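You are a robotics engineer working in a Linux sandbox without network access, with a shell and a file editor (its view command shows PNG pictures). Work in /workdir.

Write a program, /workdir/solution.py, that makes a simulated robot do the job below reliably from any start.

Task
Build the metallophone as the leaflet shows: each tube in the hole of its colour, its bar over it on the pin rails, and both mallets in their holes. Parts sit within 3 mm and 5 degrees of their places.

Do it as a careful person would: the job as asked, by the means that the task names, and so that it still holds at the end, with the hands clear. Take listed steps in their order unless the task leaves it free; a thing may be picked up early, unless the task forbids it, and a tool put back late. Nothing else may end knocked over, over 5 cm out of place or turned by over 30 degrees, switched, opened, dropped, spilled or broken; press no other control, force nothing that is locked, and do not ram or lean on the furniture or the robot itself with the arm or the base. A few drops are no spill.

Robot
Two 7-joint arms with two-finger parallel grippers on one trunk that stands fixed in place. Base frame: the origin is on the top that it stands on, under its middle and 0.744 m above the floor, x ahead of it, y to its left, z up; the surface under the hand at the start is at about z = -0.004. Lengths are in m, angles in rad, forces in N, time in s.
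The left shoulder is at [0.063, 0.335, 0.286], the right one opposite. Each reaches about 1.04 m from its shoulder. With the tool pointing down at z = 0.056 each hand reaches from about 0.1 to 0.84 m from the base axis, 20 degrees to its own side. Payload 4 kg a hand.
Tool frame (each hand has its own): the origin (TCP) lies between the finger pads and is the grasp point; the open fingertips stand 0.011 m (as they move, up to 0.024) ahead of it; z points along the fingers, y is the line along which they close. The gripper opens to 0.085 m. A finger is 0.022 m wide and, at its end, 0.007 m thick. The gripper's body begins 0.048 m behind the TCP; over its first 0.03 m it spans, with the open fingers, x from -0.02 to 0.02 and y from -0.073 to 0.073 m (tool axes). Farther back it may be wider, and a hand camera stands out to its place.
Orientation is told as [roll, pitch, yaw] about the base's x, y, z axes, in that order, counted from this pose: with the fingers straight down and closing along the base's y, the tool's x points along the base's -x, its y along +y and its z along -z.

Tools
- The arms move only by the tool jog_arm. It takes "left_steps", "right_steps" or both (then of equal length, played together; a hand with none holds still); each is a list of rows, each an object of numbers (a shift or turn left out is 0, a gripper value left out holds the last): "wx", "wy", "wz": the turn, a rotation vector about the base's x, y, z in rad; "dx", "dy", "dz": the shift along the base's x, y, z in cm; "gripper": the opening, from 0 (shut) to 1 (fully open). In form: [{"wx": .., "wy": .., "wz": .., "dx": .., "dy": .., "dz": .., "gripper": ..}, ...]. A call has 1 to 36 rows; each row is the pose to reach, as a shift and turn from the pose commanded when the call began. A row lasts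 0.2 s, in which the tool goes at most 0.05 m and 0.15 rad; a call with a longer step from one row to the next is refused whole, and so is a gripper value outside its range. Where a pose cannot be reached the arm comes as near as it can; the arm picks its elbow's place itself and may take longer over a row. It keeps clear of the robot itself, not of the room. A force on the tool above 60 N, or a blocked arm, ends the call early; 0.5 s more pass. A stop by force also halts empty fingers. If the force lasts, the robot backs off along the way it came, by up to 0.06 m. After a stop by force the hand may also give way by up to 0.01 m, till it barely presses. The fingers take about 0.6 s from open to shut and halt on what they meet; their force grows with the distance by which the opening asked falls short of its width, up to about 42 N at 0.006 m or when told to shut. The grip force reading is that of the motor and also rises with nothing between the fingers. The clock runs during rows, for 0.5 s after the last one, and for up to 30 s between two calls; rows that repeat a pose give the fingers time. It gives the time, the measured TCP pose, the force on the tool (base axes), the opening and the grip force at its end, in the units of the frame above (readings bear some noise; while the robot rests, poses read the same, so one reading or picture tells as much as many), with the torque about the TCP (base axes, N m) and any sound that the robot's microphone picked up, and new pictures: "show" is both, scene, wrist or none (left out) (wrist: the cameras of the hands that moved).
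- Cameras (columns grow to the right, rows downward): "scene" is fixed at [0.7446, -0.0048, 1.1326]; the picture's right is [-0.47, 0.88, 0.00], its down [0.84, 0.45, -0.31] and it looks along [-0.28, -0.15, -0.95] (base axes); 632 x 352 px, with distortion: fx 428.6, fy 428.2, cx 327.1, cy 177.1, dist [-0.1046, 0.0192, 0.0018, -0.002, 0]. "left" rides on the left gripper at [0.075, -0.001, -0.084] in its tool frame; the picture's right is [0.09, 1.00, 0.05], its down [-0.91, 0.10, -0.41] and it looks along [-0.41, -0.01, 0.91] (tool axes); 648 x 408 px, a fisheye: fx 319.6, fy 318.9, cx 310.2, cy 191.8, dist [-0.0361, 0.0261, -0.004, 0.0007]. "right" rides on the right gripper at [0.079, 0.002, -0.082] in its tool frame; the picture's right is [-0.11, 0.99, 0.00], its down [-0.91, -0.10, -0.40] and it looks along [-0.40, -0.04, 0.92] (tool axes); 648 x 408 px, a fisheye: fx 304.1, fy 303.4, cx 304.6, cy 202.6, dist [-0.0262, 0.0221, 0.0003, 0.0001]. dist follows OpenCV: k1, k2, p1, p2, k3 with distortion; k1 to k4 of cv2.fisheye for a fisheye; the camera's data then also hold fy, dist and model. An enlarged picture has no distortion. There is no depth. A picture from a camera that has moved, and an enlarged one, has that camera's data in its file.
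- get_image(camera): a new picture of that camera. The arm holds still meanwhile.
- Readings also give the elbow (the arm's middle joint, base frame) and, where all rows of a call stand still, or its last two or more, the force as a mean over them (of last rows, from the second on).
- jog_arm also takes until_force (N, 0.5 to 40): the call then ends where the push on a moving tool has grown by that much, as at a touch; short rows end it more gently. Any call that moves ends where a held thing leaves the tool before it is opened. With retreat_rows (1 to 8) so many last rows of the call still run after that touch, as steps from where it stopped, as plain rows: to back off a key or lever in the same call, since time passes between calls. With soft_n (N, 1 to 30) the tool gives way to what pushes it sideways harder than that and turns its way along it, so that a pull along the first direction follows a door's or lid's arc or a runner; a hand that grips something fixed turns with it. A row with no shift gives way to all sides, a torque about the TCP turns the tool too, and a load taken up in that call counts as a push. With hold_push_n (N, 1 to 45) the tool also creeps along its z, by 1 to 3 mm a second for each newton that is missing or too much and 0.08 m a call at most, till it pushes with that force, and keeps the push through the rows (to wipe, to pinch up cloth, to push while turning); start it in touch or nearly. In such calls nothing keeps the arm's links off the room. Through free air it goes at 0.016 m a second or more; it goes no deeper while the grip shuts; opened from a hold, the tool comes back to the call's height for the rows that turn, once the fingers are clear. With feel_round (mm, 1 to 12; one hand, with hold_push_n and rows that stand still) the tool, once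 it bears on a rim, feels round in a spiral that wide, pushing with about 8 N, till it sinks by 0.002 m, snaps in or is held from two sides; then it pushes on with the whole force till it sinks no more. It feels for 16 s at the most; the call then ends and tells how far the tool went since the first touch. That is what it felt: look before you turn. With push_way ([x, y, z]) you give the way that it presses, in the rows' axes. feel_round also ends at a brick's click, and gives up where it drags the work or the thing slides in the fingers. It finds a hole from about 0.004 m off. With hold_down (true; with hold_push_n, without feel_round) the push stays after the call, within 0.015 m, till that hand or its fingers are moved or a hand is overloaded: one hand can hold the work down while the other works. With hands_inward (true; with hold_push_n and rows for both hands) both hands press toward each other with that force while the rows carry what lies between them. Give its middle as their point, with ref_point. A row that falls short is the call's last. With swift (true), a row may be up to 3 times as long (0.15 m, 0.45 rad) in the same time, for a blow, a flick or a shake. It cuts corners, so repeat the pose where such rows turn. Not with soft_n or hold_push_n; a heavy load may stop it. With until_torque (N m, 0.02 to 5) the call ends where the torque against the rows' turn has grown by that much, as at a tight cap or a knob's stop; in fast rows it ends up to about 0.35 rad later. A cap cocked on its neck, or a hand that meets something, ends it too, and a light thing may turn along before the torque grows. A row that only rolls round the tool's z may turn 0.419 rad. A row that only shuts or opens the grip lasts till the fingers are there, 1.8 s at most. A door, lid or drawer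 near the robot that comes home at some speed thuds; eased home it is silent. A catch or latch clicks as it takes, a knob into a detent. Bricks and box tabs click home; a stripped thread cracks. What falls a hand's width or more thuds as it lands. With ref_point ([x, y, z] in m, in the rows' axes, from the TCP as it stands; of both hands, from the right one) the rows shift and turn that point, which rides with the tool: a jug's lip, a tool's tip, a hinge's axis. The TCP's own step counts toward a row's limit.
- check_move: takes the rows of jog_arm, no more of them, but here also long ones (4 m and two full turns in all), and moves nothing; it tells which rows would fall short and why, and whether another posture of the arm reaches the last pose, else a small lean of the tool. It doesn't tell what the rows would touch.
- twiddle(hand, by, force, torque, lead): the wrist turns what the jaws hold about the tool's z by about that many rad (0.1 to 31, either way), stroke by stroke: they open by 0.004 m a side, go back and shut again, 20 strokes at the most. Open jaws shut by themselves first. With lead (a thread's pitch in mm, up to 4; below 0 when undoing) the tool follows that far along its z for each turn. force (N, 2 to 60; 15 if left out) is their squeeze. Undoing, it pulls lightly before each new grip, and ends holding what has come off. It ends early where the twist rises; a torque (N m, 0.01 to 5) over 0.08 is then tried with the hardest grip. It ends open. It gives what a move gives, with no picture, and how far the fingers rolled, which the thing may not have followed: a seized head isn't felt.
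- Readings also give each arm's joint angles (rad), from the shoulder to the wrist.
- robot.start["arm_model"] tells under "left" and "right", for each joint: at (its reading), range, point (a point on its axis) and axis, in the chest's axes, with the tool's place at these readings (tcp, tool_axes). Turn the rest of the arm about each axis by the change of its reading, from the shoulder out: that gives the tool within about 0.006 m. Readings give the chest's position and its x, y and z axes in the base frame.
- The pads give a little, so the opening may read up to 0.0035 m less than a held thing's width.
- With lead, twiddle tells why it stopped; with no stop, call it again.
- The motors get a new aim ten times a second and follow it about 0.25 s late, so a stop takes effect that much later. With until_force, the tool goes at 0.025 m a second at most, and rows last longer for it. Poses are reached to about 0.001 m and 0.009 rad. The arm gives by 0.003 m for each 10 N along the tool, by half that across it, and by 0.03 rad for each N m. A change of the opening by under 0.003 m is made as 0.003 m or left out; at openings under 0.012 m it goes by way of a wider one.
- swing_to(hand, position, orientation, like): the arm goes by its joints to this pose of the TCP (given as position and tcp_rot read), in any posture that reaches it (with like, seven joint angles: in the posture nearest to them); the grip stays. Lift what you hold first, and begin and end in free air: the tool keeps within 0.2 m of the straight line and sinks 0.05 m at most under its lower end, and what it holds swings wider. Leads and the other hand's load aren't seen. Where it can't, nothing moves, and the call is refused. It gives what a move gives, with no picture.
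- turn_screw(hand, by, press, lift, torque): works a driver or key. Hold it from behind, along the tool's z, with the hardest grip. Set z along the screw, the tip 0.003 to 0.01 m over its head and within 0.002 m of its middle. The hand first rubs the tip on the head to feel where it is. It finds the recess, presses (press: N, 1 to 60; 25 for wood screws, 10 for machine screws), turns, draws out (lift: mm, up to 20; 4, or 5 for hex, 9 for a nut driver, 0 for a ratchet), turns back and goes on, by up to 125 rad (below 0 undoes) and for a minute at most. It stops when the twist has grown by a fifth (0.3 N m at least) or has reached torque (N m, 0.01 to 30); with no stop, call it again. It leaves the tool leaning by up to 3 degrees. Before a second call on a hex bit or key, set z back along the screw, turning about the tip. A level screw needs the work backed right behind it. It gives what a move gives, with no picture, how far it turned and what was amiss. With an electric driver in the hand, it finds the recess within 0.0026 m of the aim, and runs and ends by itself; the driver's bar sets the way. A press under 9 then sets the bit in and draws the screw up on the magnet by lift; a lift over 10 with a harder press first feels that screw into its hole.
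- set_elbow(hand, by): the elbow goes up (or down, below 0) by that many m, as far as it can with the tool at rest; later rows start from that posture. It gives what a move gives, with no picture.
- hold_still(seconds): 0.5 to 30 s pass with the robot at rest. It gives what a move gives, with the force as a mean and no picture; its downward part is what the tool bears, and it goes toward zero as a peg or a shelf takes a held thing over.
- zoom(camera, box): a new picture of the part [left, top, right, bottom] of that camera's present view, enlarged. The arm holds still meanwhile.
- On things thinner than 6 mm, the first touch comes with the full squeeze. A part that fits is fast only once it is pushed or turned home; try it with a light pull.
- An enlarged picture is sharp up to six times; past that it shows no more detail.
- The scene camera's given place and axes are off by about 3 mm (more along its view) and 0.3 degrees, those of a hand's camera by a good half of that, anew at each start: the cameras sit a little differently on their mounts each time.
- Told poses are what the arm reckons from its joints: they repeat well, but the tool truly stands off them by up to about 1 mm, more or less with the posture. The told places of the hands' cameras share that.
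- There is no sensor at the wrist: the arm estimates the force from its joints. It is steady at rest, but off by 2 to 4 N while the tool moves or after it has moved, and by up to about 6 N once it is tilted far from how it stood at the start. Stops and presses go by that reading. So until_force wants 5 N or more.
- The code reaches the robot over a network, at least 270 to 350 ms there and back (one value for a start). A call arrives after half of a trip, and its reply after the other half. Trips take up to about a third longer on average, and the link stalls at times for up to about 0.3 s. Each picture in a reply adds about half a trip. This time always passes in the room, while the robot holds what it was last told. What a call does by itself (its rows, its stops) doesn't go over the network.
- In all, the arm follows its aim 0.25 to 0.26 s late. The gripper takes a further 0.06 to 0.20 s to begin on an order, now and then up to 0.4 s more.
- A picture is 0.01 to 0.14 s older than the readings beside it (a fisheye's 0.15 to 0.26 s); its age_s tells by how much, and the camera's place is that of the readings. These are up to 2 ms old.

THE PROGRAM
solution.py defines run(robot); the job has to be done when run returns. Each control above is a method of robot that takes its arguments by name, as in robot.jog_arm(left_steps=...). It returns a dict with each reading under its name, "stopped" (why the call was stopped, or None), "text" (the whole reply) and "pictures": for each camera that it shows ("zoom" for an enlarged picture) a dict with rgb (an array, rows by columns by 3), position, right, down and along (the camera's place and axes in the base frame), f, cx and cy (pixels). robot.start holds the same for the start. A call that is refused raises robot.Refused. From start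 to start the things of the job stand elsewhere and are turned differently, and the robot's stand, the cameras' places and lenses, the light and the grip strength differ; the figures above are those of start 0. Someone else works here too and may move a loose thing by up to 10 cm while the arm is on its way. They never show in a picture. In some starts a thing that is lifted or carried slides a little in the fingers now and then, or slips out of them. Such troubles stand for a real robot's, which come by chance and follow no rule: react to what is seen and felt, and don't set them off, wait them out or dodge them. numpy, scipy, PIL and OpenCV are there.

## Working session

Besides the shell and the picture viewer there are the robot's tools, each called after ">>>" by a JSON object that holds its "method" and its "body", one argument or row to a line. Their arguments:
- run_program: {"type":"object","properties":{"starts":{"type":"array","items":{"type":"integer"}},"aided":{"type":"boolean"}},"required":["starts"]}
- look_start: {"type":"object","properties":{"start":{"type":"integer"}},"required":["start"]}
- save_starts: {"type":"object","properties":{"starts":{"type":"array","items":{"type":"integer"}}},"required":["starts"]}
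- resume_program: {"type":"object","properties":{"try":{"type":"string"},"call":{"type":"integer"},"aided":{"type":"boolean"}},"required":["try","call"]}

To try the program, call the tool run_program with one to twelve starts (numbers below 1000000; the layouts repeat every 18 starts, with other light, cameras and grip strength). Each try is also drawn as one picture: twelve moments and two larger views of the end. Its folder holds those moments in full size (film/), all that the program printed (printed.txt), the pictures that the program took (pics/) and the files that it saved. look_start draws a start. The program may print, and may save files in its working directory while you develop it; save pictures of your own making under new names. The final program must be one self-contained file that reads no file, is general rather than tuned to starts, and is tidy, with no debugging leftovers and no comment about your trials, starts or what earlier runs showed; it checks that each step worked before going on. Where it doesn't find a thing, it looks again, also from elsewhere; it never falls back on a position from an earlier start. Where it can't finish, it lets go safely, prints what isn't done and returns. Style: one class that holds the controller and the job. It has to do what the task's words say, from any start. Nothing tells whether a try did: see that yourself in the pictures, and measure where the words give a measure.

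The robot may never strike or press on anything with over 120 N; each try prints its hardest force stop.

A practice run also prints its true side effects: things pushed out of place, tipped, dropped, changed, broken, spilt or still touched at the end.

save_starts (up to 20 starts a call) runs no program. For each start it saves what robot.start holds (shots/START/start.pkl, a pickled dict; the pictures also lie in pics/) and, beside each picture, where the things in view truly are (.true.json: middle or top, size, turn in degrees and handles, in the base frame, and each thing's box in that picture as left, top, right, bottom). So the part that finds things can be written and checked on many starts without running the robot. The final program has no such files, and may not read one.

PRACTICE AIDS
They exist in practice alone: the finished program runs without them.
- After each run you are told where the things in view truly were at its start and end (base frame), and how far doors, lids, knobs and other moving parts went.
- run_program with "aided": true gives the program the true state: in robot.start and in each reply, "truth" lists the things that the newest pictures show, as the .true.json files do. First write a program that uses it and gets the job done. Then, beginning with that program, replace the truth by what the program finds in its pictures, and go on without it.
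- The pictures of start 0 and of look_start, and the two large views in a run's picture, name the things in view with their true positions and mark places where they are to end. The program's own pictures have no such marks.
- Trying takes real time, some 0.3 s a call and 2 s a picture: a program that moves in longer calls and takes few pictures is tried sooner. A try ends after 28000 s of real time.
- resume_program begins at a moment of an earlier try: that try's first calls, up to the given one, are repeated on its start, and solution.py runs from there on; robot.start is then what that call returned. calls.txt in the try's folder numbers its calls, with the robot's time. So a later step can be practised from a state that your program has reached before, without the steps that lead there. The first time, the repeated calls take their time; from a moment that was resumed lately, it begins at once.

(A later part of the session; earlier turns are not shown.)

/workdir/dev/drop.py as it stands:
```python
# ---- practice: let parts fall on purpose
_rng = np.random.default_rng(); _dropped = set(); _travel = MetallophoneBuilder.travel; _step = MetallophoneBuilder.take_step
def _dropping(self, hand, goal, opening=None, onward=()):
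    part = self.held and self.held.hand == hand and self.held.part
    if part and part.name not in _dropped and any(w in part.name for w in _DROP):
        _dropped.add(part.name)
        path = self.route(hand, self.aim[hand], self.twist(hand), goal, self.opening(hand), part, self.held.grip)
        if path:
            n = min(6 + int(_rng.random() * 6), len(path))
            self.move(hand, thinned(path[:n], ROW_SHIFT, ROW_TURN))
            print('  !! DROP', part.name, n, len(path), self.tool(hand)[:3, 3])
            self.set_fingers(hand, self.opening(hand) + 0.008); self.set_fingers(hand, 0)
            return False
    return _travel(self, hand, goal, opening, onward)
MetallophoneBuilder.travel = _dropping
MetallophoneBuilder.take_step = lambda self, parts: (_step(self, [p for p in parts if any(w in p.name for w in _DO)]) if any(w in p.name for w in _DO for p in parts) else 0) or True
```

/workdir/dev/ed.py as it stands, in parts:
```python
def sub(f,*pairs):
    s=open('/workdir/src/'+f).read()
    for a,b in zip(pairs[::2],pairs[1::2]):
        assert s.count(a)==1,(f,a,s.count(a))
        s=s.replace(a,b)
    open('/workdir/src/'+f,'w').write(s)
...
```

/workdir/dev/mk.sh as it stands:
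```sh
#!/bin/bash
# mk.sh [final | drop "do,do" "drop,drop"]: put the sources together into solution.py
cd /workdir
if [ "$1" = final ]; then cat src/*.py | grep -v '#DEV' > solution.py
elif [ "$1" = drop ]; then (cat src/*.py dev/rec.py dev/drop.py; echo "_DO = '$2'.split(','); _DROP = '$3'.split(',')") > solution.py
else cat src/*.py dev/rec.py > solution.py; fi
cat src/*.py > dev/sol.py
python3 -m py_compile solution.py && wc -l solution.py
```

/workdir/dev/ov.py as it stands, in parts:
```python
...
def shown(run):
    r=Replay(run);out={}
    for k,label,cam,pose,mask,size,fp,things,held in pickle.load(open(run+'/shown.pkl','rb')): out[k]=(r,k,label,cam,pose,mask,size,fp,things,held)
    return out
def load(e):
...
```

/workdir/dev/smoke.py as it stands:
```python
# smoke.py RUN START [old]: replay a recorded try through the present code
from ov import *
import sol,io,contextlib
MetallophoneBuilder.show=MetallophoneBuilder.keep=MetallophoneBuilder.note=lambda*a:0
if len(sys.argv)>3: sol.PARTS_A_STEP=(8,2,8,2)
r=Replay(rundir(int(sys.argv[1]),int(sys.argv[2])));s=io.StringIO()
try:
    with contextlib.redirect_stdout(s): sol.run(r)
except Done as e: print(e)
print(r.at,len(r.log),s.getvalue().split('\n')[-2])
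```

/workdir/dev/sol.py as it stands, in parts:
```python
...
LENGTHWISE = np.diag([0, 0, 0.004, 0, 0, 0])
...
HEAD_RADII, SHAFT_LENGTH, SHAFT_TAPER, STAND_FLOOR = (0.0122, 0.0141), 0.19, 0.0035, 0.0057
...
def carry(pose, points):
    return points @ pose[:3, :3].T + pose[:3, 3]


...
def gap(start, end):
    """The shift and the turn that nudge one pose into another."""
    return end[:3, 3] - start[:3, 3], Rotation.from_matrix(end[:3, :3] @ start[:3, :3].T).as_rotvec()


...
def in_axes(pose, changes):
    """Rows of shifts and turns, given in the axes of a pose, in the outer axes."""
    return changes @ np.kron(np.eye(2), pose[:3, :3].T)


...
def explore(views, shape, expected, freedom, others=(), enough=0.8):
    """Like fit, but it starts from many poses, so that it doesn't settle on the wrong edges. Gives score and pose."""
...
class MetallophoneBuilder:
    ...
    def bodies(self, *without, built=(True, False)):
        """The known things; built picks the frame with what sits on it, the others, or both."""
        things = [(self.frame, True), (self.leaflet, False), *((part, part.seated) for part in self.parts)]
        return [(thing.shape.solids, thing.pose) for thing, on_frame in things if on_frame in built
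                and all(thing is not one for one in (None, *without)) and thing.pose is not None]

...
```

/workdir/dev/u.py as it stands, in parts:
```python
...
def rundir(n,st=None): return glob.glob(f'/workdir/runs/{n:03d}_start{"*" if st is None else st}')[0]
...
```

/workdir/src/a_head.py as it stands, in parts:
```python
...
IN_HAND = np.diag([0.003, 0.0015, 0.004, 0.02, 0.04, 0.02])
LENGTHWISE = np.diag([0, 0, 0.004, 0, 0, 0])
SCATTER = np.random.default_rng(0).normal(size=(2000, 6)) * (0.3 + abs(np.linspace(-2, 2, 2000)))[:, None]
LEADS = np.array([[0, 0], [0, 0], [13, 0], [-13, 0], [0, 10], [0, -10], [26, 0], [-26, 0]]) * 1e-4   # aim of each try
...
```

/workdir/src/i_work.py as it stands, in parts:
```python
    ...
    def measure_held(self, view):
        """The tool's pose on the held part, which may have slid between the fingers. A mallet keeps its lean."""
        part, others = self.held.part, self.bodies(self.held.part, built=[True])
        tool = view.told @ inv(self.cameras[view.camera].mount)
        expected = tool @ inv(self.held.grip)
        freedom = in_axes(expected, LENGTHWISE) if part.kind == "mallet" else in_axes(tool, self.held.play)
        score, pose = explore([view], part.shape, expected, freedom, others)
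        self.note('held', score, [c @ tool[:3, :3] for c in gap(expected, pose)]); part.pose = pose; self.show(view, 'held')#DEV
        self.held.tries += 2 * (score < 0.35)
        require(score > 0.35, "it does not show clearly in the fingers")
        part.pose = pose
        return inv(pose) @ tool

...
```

View /workdir/v/e.png

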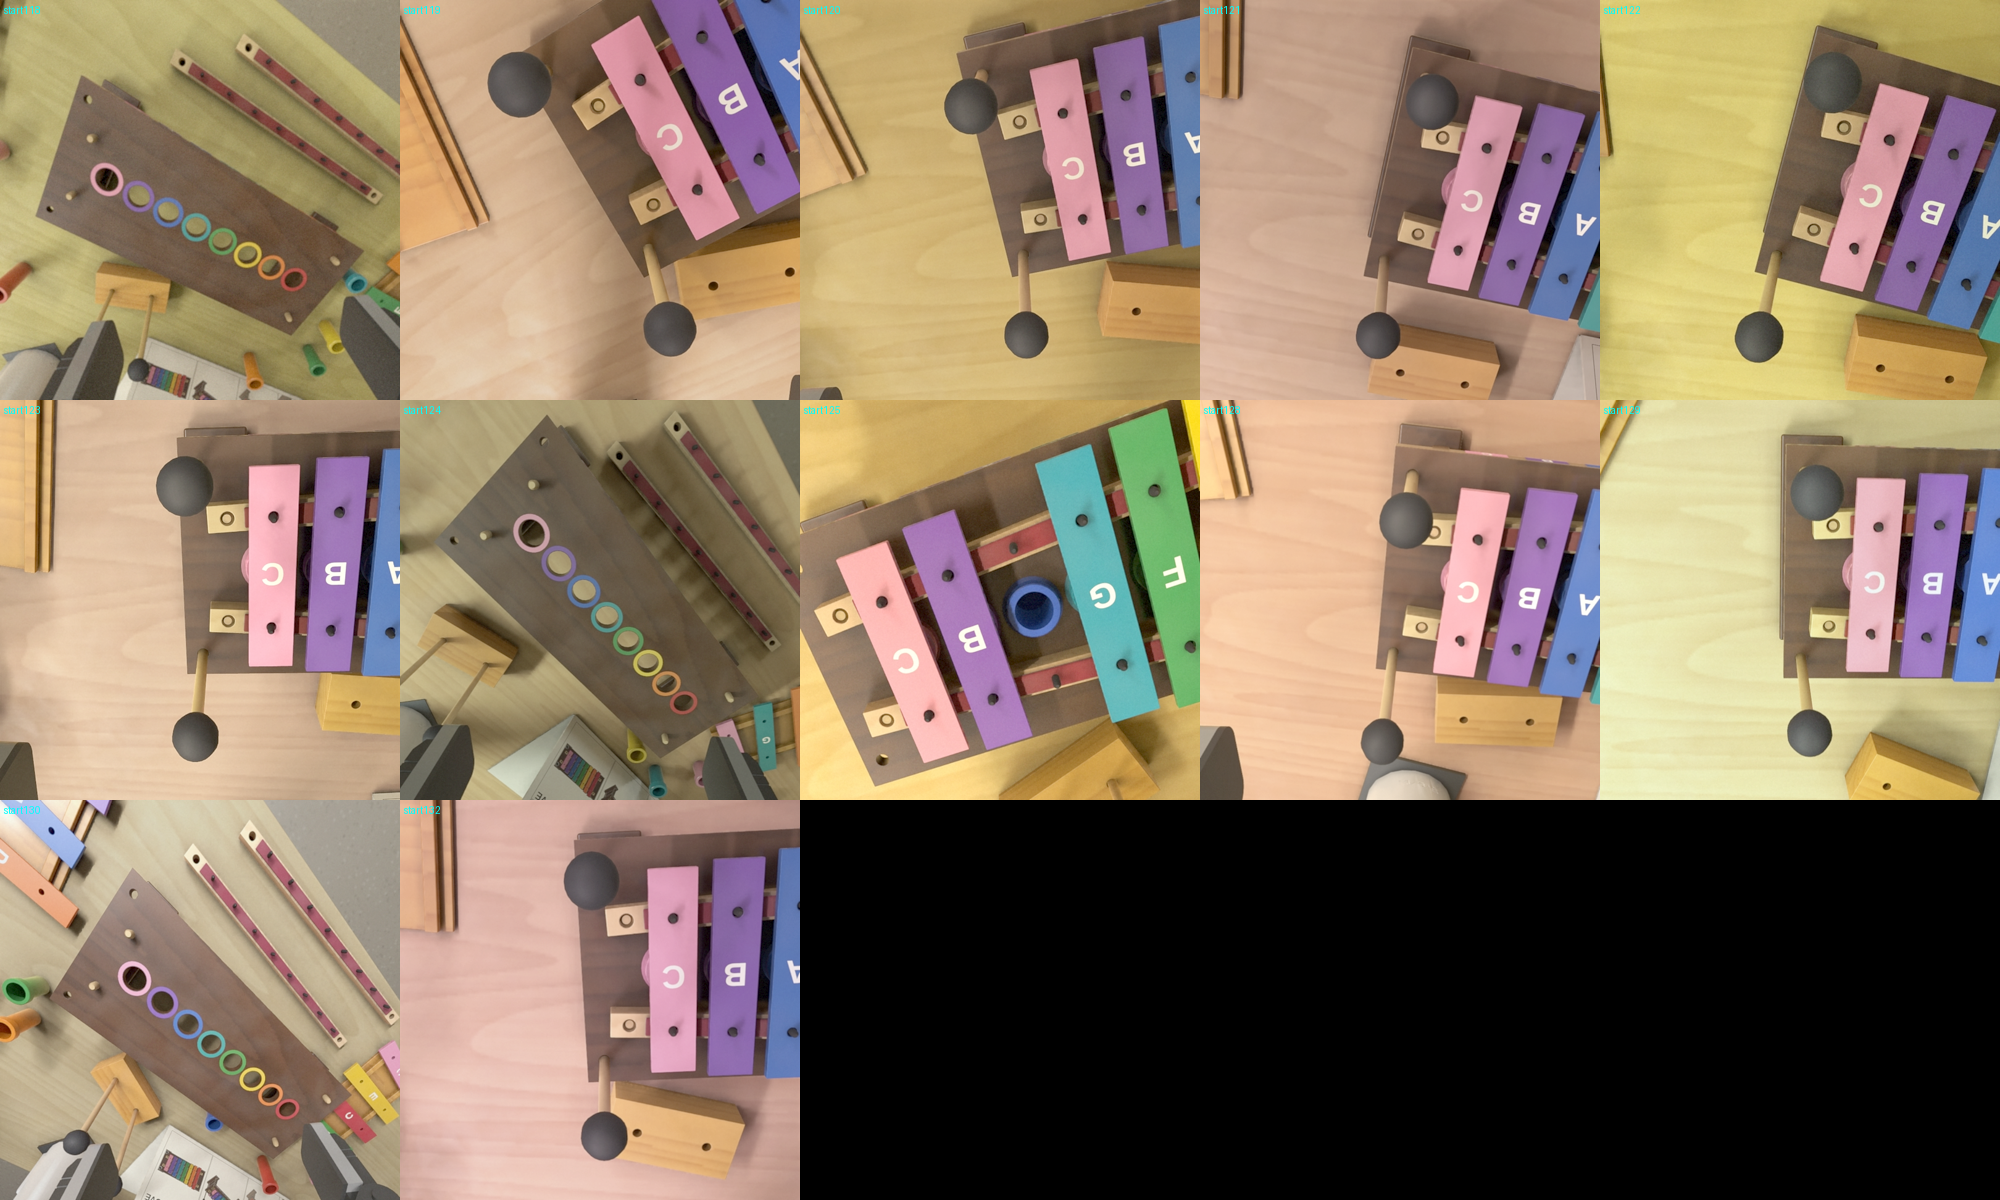

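```bash
cd /workdir; grep -A32 '^second mallet [lr]' runs/026_start129/printed.txt | head -42 | cut -c1-150; grep -B8 -A3 'turned in' runs/026_start121/printed.txt | cut -c1-150; cd dev; python3 smoke.py 26 132
```

```text
second mallet left 1201.1 553 (0, 0.023, -1.0)
   pick 0.78 [1.7, 0.6, -0.3] [-2, 9, 5]
   closed -0.51 [-0.2, -0.3, -0.0] [-1, -1, 4]
   lean left 5 1.75 0.42 [5, 6, 7, 3]
   leaned 0.00 [-0.0, 0.0, 0.5] [-1, 4, 0]
   held 0.29 [0.0, 0.0, 0.9] [0, 0, 0]
second mallet: it does not show clearly in the fingers
  !! mishap at 577
   lean left 1 1.82 0.36 [0, 1, 1, 1]
   leaned 0.00 [-0.0, -0.0, -0.5] [-2, 0, 0]
   held 0.45 [0.0, 0.0, 1.4] [0, 0, 0]
   frame 0.78 [0.2, -0.2, 1.9] [0, 3, -4]
   miss [[-0.3, 0.7, 0.5]]
   miss [[-0.3, 0.5, 0.1]]
   miss [[0.9, 0.3, 0.0]]
   miss [[0.5, -1.1, -0.1]]
   miss [[-0.6, 0.3, -1.1]]
   miss [[0.8, -0.0, 0.6]]
   miss [[-0.7, -0.1, 0.4]]
   held 0.50 [0.0, 0.0, 0.0] [0, 0, 0]
   frame 0.82 [-0.4, -0.0, 0.2] [0, 0, 0]
   sink 7.0 lag -0.4 force -0.8
   sink 11.0 lag -0.6 force 0.3
   held 0.42 [-0.0, -0.0, -0.1] [0, 0, 0]
   entered [[-1.3, -1.5, -7.9]]
   sink 23.6 lag -0.4 force 1.6
   sink 36.1 lag -0.4 force 0.2
   sink 48.7 lag -0.6 force 1.3
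   sink 61.2 lag -0.6 force 0.2
   sink 73.8 lag -0.7 force 1.1
   sink 86.3 lag -1.3 force 0.5
   frame 0.74 [0.6, -0.1, -0.5] [1, 0, 1]
   judge second mallet off 0.4 0.79 z -0.2 tilt 0.006
   sink 15.9 lag 1.0 force 0.2
   frame 0.82 [-0.1, 0.1, -0.0] [-1, 0, 0]
   judge first rail off 0.4 0.87 z 1.6 tilt 0.009
second rail right 580.0 287 (0, 0.015, -0.96)
   pick 0.76 [-0.2, 0.1, -0.1] [0, 0, 3]
   closed 0.35 [1.1, 0.5, 1.3] [3, -1, 4]
   held 0.62 [-0.2, 0.3, -2.0] [-99, 3, 1]
   frame 0.85 [-0.1, -0.2, -0.1] [1, 0, -2]
second rail: it has turned in the fingers
  !! mishap at 297
   held 0.67 [0.0, -0.0, -0.0] [5, 0, 0]
   frame 0.84 [-0.0, 0.1, 0.3] [0, 1, 0]
596 597 The metallophone is built.
```

```bash
cd /workdir/dev; ls -d ../runs/* | tail -2; diff -rq ../src ../src_026; ./mk.sh; python3 ov.py 26 129 576,594 2 520
```

```text
../runs/026_start130
../runs/026_start132
Files ../src/a_head.py and ../src_026/a_head.py differ
Files ../src/c_shapes.py and ../src_026/c_shapes.py differ
Files ../src/d_vision.py and ../src_026/d_vision.py differ
Files ../src/g_survey.py and ../src_026/g_survey.py differ
Files ../src/h_plan.py and ../src_026/h_plan.py differ
Files ../src/i_work.py and ../src_026/i_work.py differ
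1967 solution.py
```

View /workdir/v/s.png

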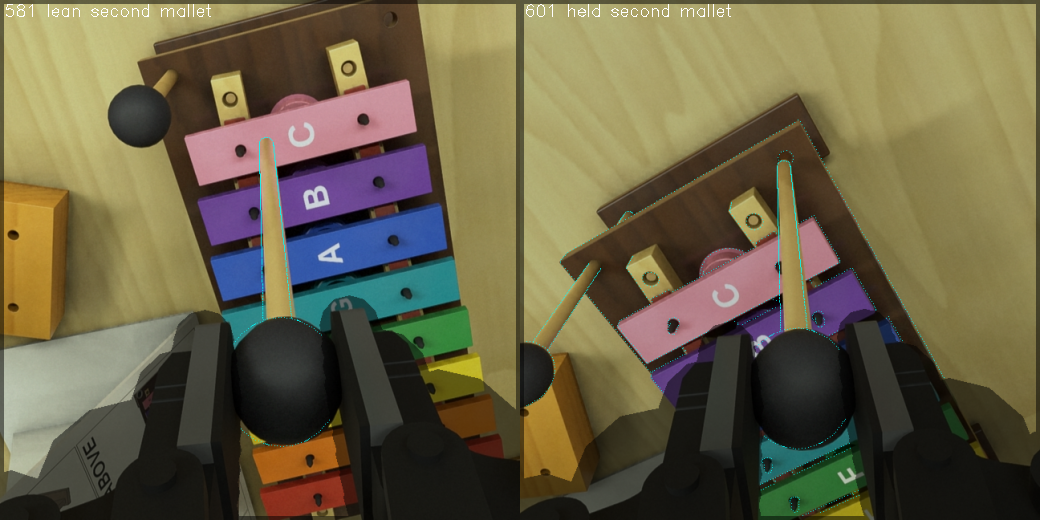

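```bash
cd /workdir; python3 - <<'E'
import glob,re,collections,numpy as np
S=collections.defaultdict(list)
for d in sorted(glob.glob('runs/0*')):
    if int(d[5:8]) not in (16,17,18,23,26): continue
    k=None
    for l in open(d+'/printed.txt'):
        m=re.match(r'\w+ (\w+) (left|right) ',l)
        if m: k=m.group(1)
        m=re.match(r'   (held|pick|frame) ([\d.]+)',l)
        if m and k: S[m.group(1),k].append((float(m.group(2)),d[5:8]+'/'+d.split('start')[1]))
for k,v in sorted(S.items()): print(k,len(v),'median',np.median([a for a,_ in v]),sorted(v)[:7])
E
```

```text
('frame', 'bar') 788 median 0.77 [(0.14, '017/35'), (0.21, '016/3'), (0.22, '017/35'), (0.31, '017/29'), (0.32, '017/29'), (0.32, '017/29'), (0.32, '017/29')]
('frame', 'mallet') 281 median 0.79 [(0.49, '017/29'), (0.5, '017/29'), (0.52, '017/29'), (0.53, '017/29'), (0.54, '017/29'), (0.56, '017/29'), (0.65, '023/77')]
('frame', 'rail') 246 median 0.85 [(0.66, '017/29'), (0.68, '017/29'), (0.69, '017/29'), (0.7, '017/29'), (0.71, '017/29'), (0.73, '016/7'), (0.73, '017/29')]
('frame', 'tube') 748 median 0.91 [(0.33, '018/47'), (0.7, '026/123'), (0.74, '018/47'), (0.75, '018/48'), (0.76, '016/2'), (0.77, '016/2'), (0.78, '017/31')]
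('held', 'bar') 737 median 0.94 [(0.63, '017/33'), (0.69, '017/33'), (0.7, '017/29'), (0.72, '017/33'), (0.79, '016/2'), (0.82, '016/2'), (0.83, '016/2')]
('held', 'mallet') 255 median 0.74 [(0.29, '026/129'), (0.42, '026/129'), (0.44, '026/119'), (0.44, '026/119'), (0.45, '026/129'), (0.46, '026/119'), (0.46, '026/119')]
('held', 'rail') 217 median 0.75 [(0.29, '017/29'), (0.44, '017/31'), (0.45, '017/29'), (0.46, '017/29'), (0.47, '017/29'), (0.53, '017/31'), (0.56, '017/28')]
('held', 'tube') 747 median 0.83 [(0.06, '018/47'), (0.08, '018/47'), (0.09, '018/47'), (0.1, '018/47'), (0.1, '018/47'), (0.11, '018/47'), (0.11, '018/47')]
('pick', 'bar') 241 median 0.83 [(0.48, '016/6'), (0.51, '017/33'), (0.54, '017/28'), (0.55, '017/29'), (0.55, '017/35'), (0.56, '016/8'), (0.56, '017/30')]
('pick', 'mallet') 54 median 0.705 [(0.37, '016/4'), (0.39, '016/2'), (0.55, '017/34'), (0.56, '017/28'), (0.58, '017/35'), (0.59, '016/6'), (0.6, '017/28')]
('pick', 'rail') 56 median 0.78 [(0.47, '016/2'), (0.6, '026/129'), (0.64, '026/129'), (0.66, '018/48'), (0.67, '023/77'), (0.68, '017/31'), (0.7, '026/119')]
('pick', 'tube') 244 median 0.76 [(0.01, '026/123'), (0.02, '016/4'), (0.29, '018/47'), (0.31, '018/47'), (0.34, '018/47'), (0.34, '018/47'), (0.34, '018/47')]
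```

```bash
cd /workdir/dev; cat > t73.py <<'E'
from ov import *
L=SHAFT_LENGTH
NEW=np.diag([0.0005,0.0005,0.004,0,0,0])+np.array([[0,0,0,0,1,0],[0,0,0,-1,0,0],*np.zeros((4,6))])*0.0005/L
for st in (119,120,122,128,129,132):
    S=shown(rundir(26,st));out=[]
    for k,e in S.items():
        if e[2]=='held' and 'mallet' in e[-1]:
            b,v,l=load(e);p=b.P[e[-1]];others=b.bodies(p,built=[True])
            s0,p0=explore([v],p.shape,p.pose,in_axes(p.pose,LENGTHWISE),others)
            s1,p1=explore([v],p.shape,p.pose,in_axes(p.pose,NEW),others)
            out.append('%.2f>%.2f h%.1f t%s'%(s0,s1,norm(gap(p0,p1)[0][:2])*1000,((carry(p1,p.shape.tips)-carry(p0,p.shape.tips))[0]*1000).round(1).tolist()))
    print(st,' | '.join(out[::2]))
E
python3 t73.py
```

```text
119 0.48>0.61 h0.8 t[-0.1, -0.0, -0.4] | 0.47>0.60 h0.7 t[-0.1, -0.0, -0.2] | 0.44>0.72 h0.9 t[-0.1, 0.0, 0.5]
120 0.70>0.70 h0.2 t[-0.0, -0.0, 0.0] | 0.66>0.64 h0.2 t[-0.0, -0.0, 0.1] | 0.66>0.66 h0.2 t[-0.0, 0.0, -0.3]
122 0.73>0.73 h0.6 t[0.0, 0.0, 0.6] | 0.75>0.75 h0.7 t[0.0, -0.0, 0.8] | 0.87>0.86 h0.5 t[0.0, -0.0, 0.2] | 0.88>0.87 h0.5 t[0.0, -0.0, 0.3]
128 0.61>0.64 h0.5 t[-0.0, -0.0, -0.3] | 0.59>0.63 h0.3 t[-0.0, -0.0, -0.1] | 0.87>0.87 h0.2 t[0.0, -0.0, 0.3] | 0.89>0.89 h0.2 t[0.0, -0.0, 0.2]
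129 0.48>0.85 h1.3 t[0.0, 0.0, 0.8] | 0.52>0.90 h1.3 t[0.1, 0.0, 1.1] | 0.49>0.89 h1.3 t[0.0, 0.0, 1.1] | 0.45>0.86 h1.4 t[0.1, -0.0, 1.2] | 0.43>0.88 h1.5 t[0.1, -0.0, 1.2]
132 0.76>0.79 h0.3 t[-0.0, -0.0, -0.2] | 0.75>0.79 h0.3 t[-0.0, 0.0, 0.1] | 0.70>0.72 h0.3 t[-0.0, 0.0, 0.3]
```

```bash
cd /workdir/dev; python3 - <<'E'
from ed import *
sub('a_head.py','LENGTHWISE = np.diag([0, 0, 0.004, 0, 0, 0])\n','''ABOUT_TIP = 0.0005 * np.array([[1, 0, 0, 0, 5.26, 0], [0, 1, 0, -5.26, 0, 0], [0, 0, 8, 0, 0, 0], *np.zeros((3, 6))])
''')
sub('i_work.py','in_axes(expected, LENGTHWISE)','in_axes(expected, ABOUT_TIP)','''"""The tool's pose on the held part, which may have slid between the fingers. A mallet keeps its lean."""''','''"""The tool's pose on the held part, which may have slid in the fingers. A mallet's tip keeps its line."""''')
E
./mk.sh; python3 smoke.py 26 132; cp -r ../src ../src_027
```

```text
1967 solution.py
596 597 The metallophone is built.
```

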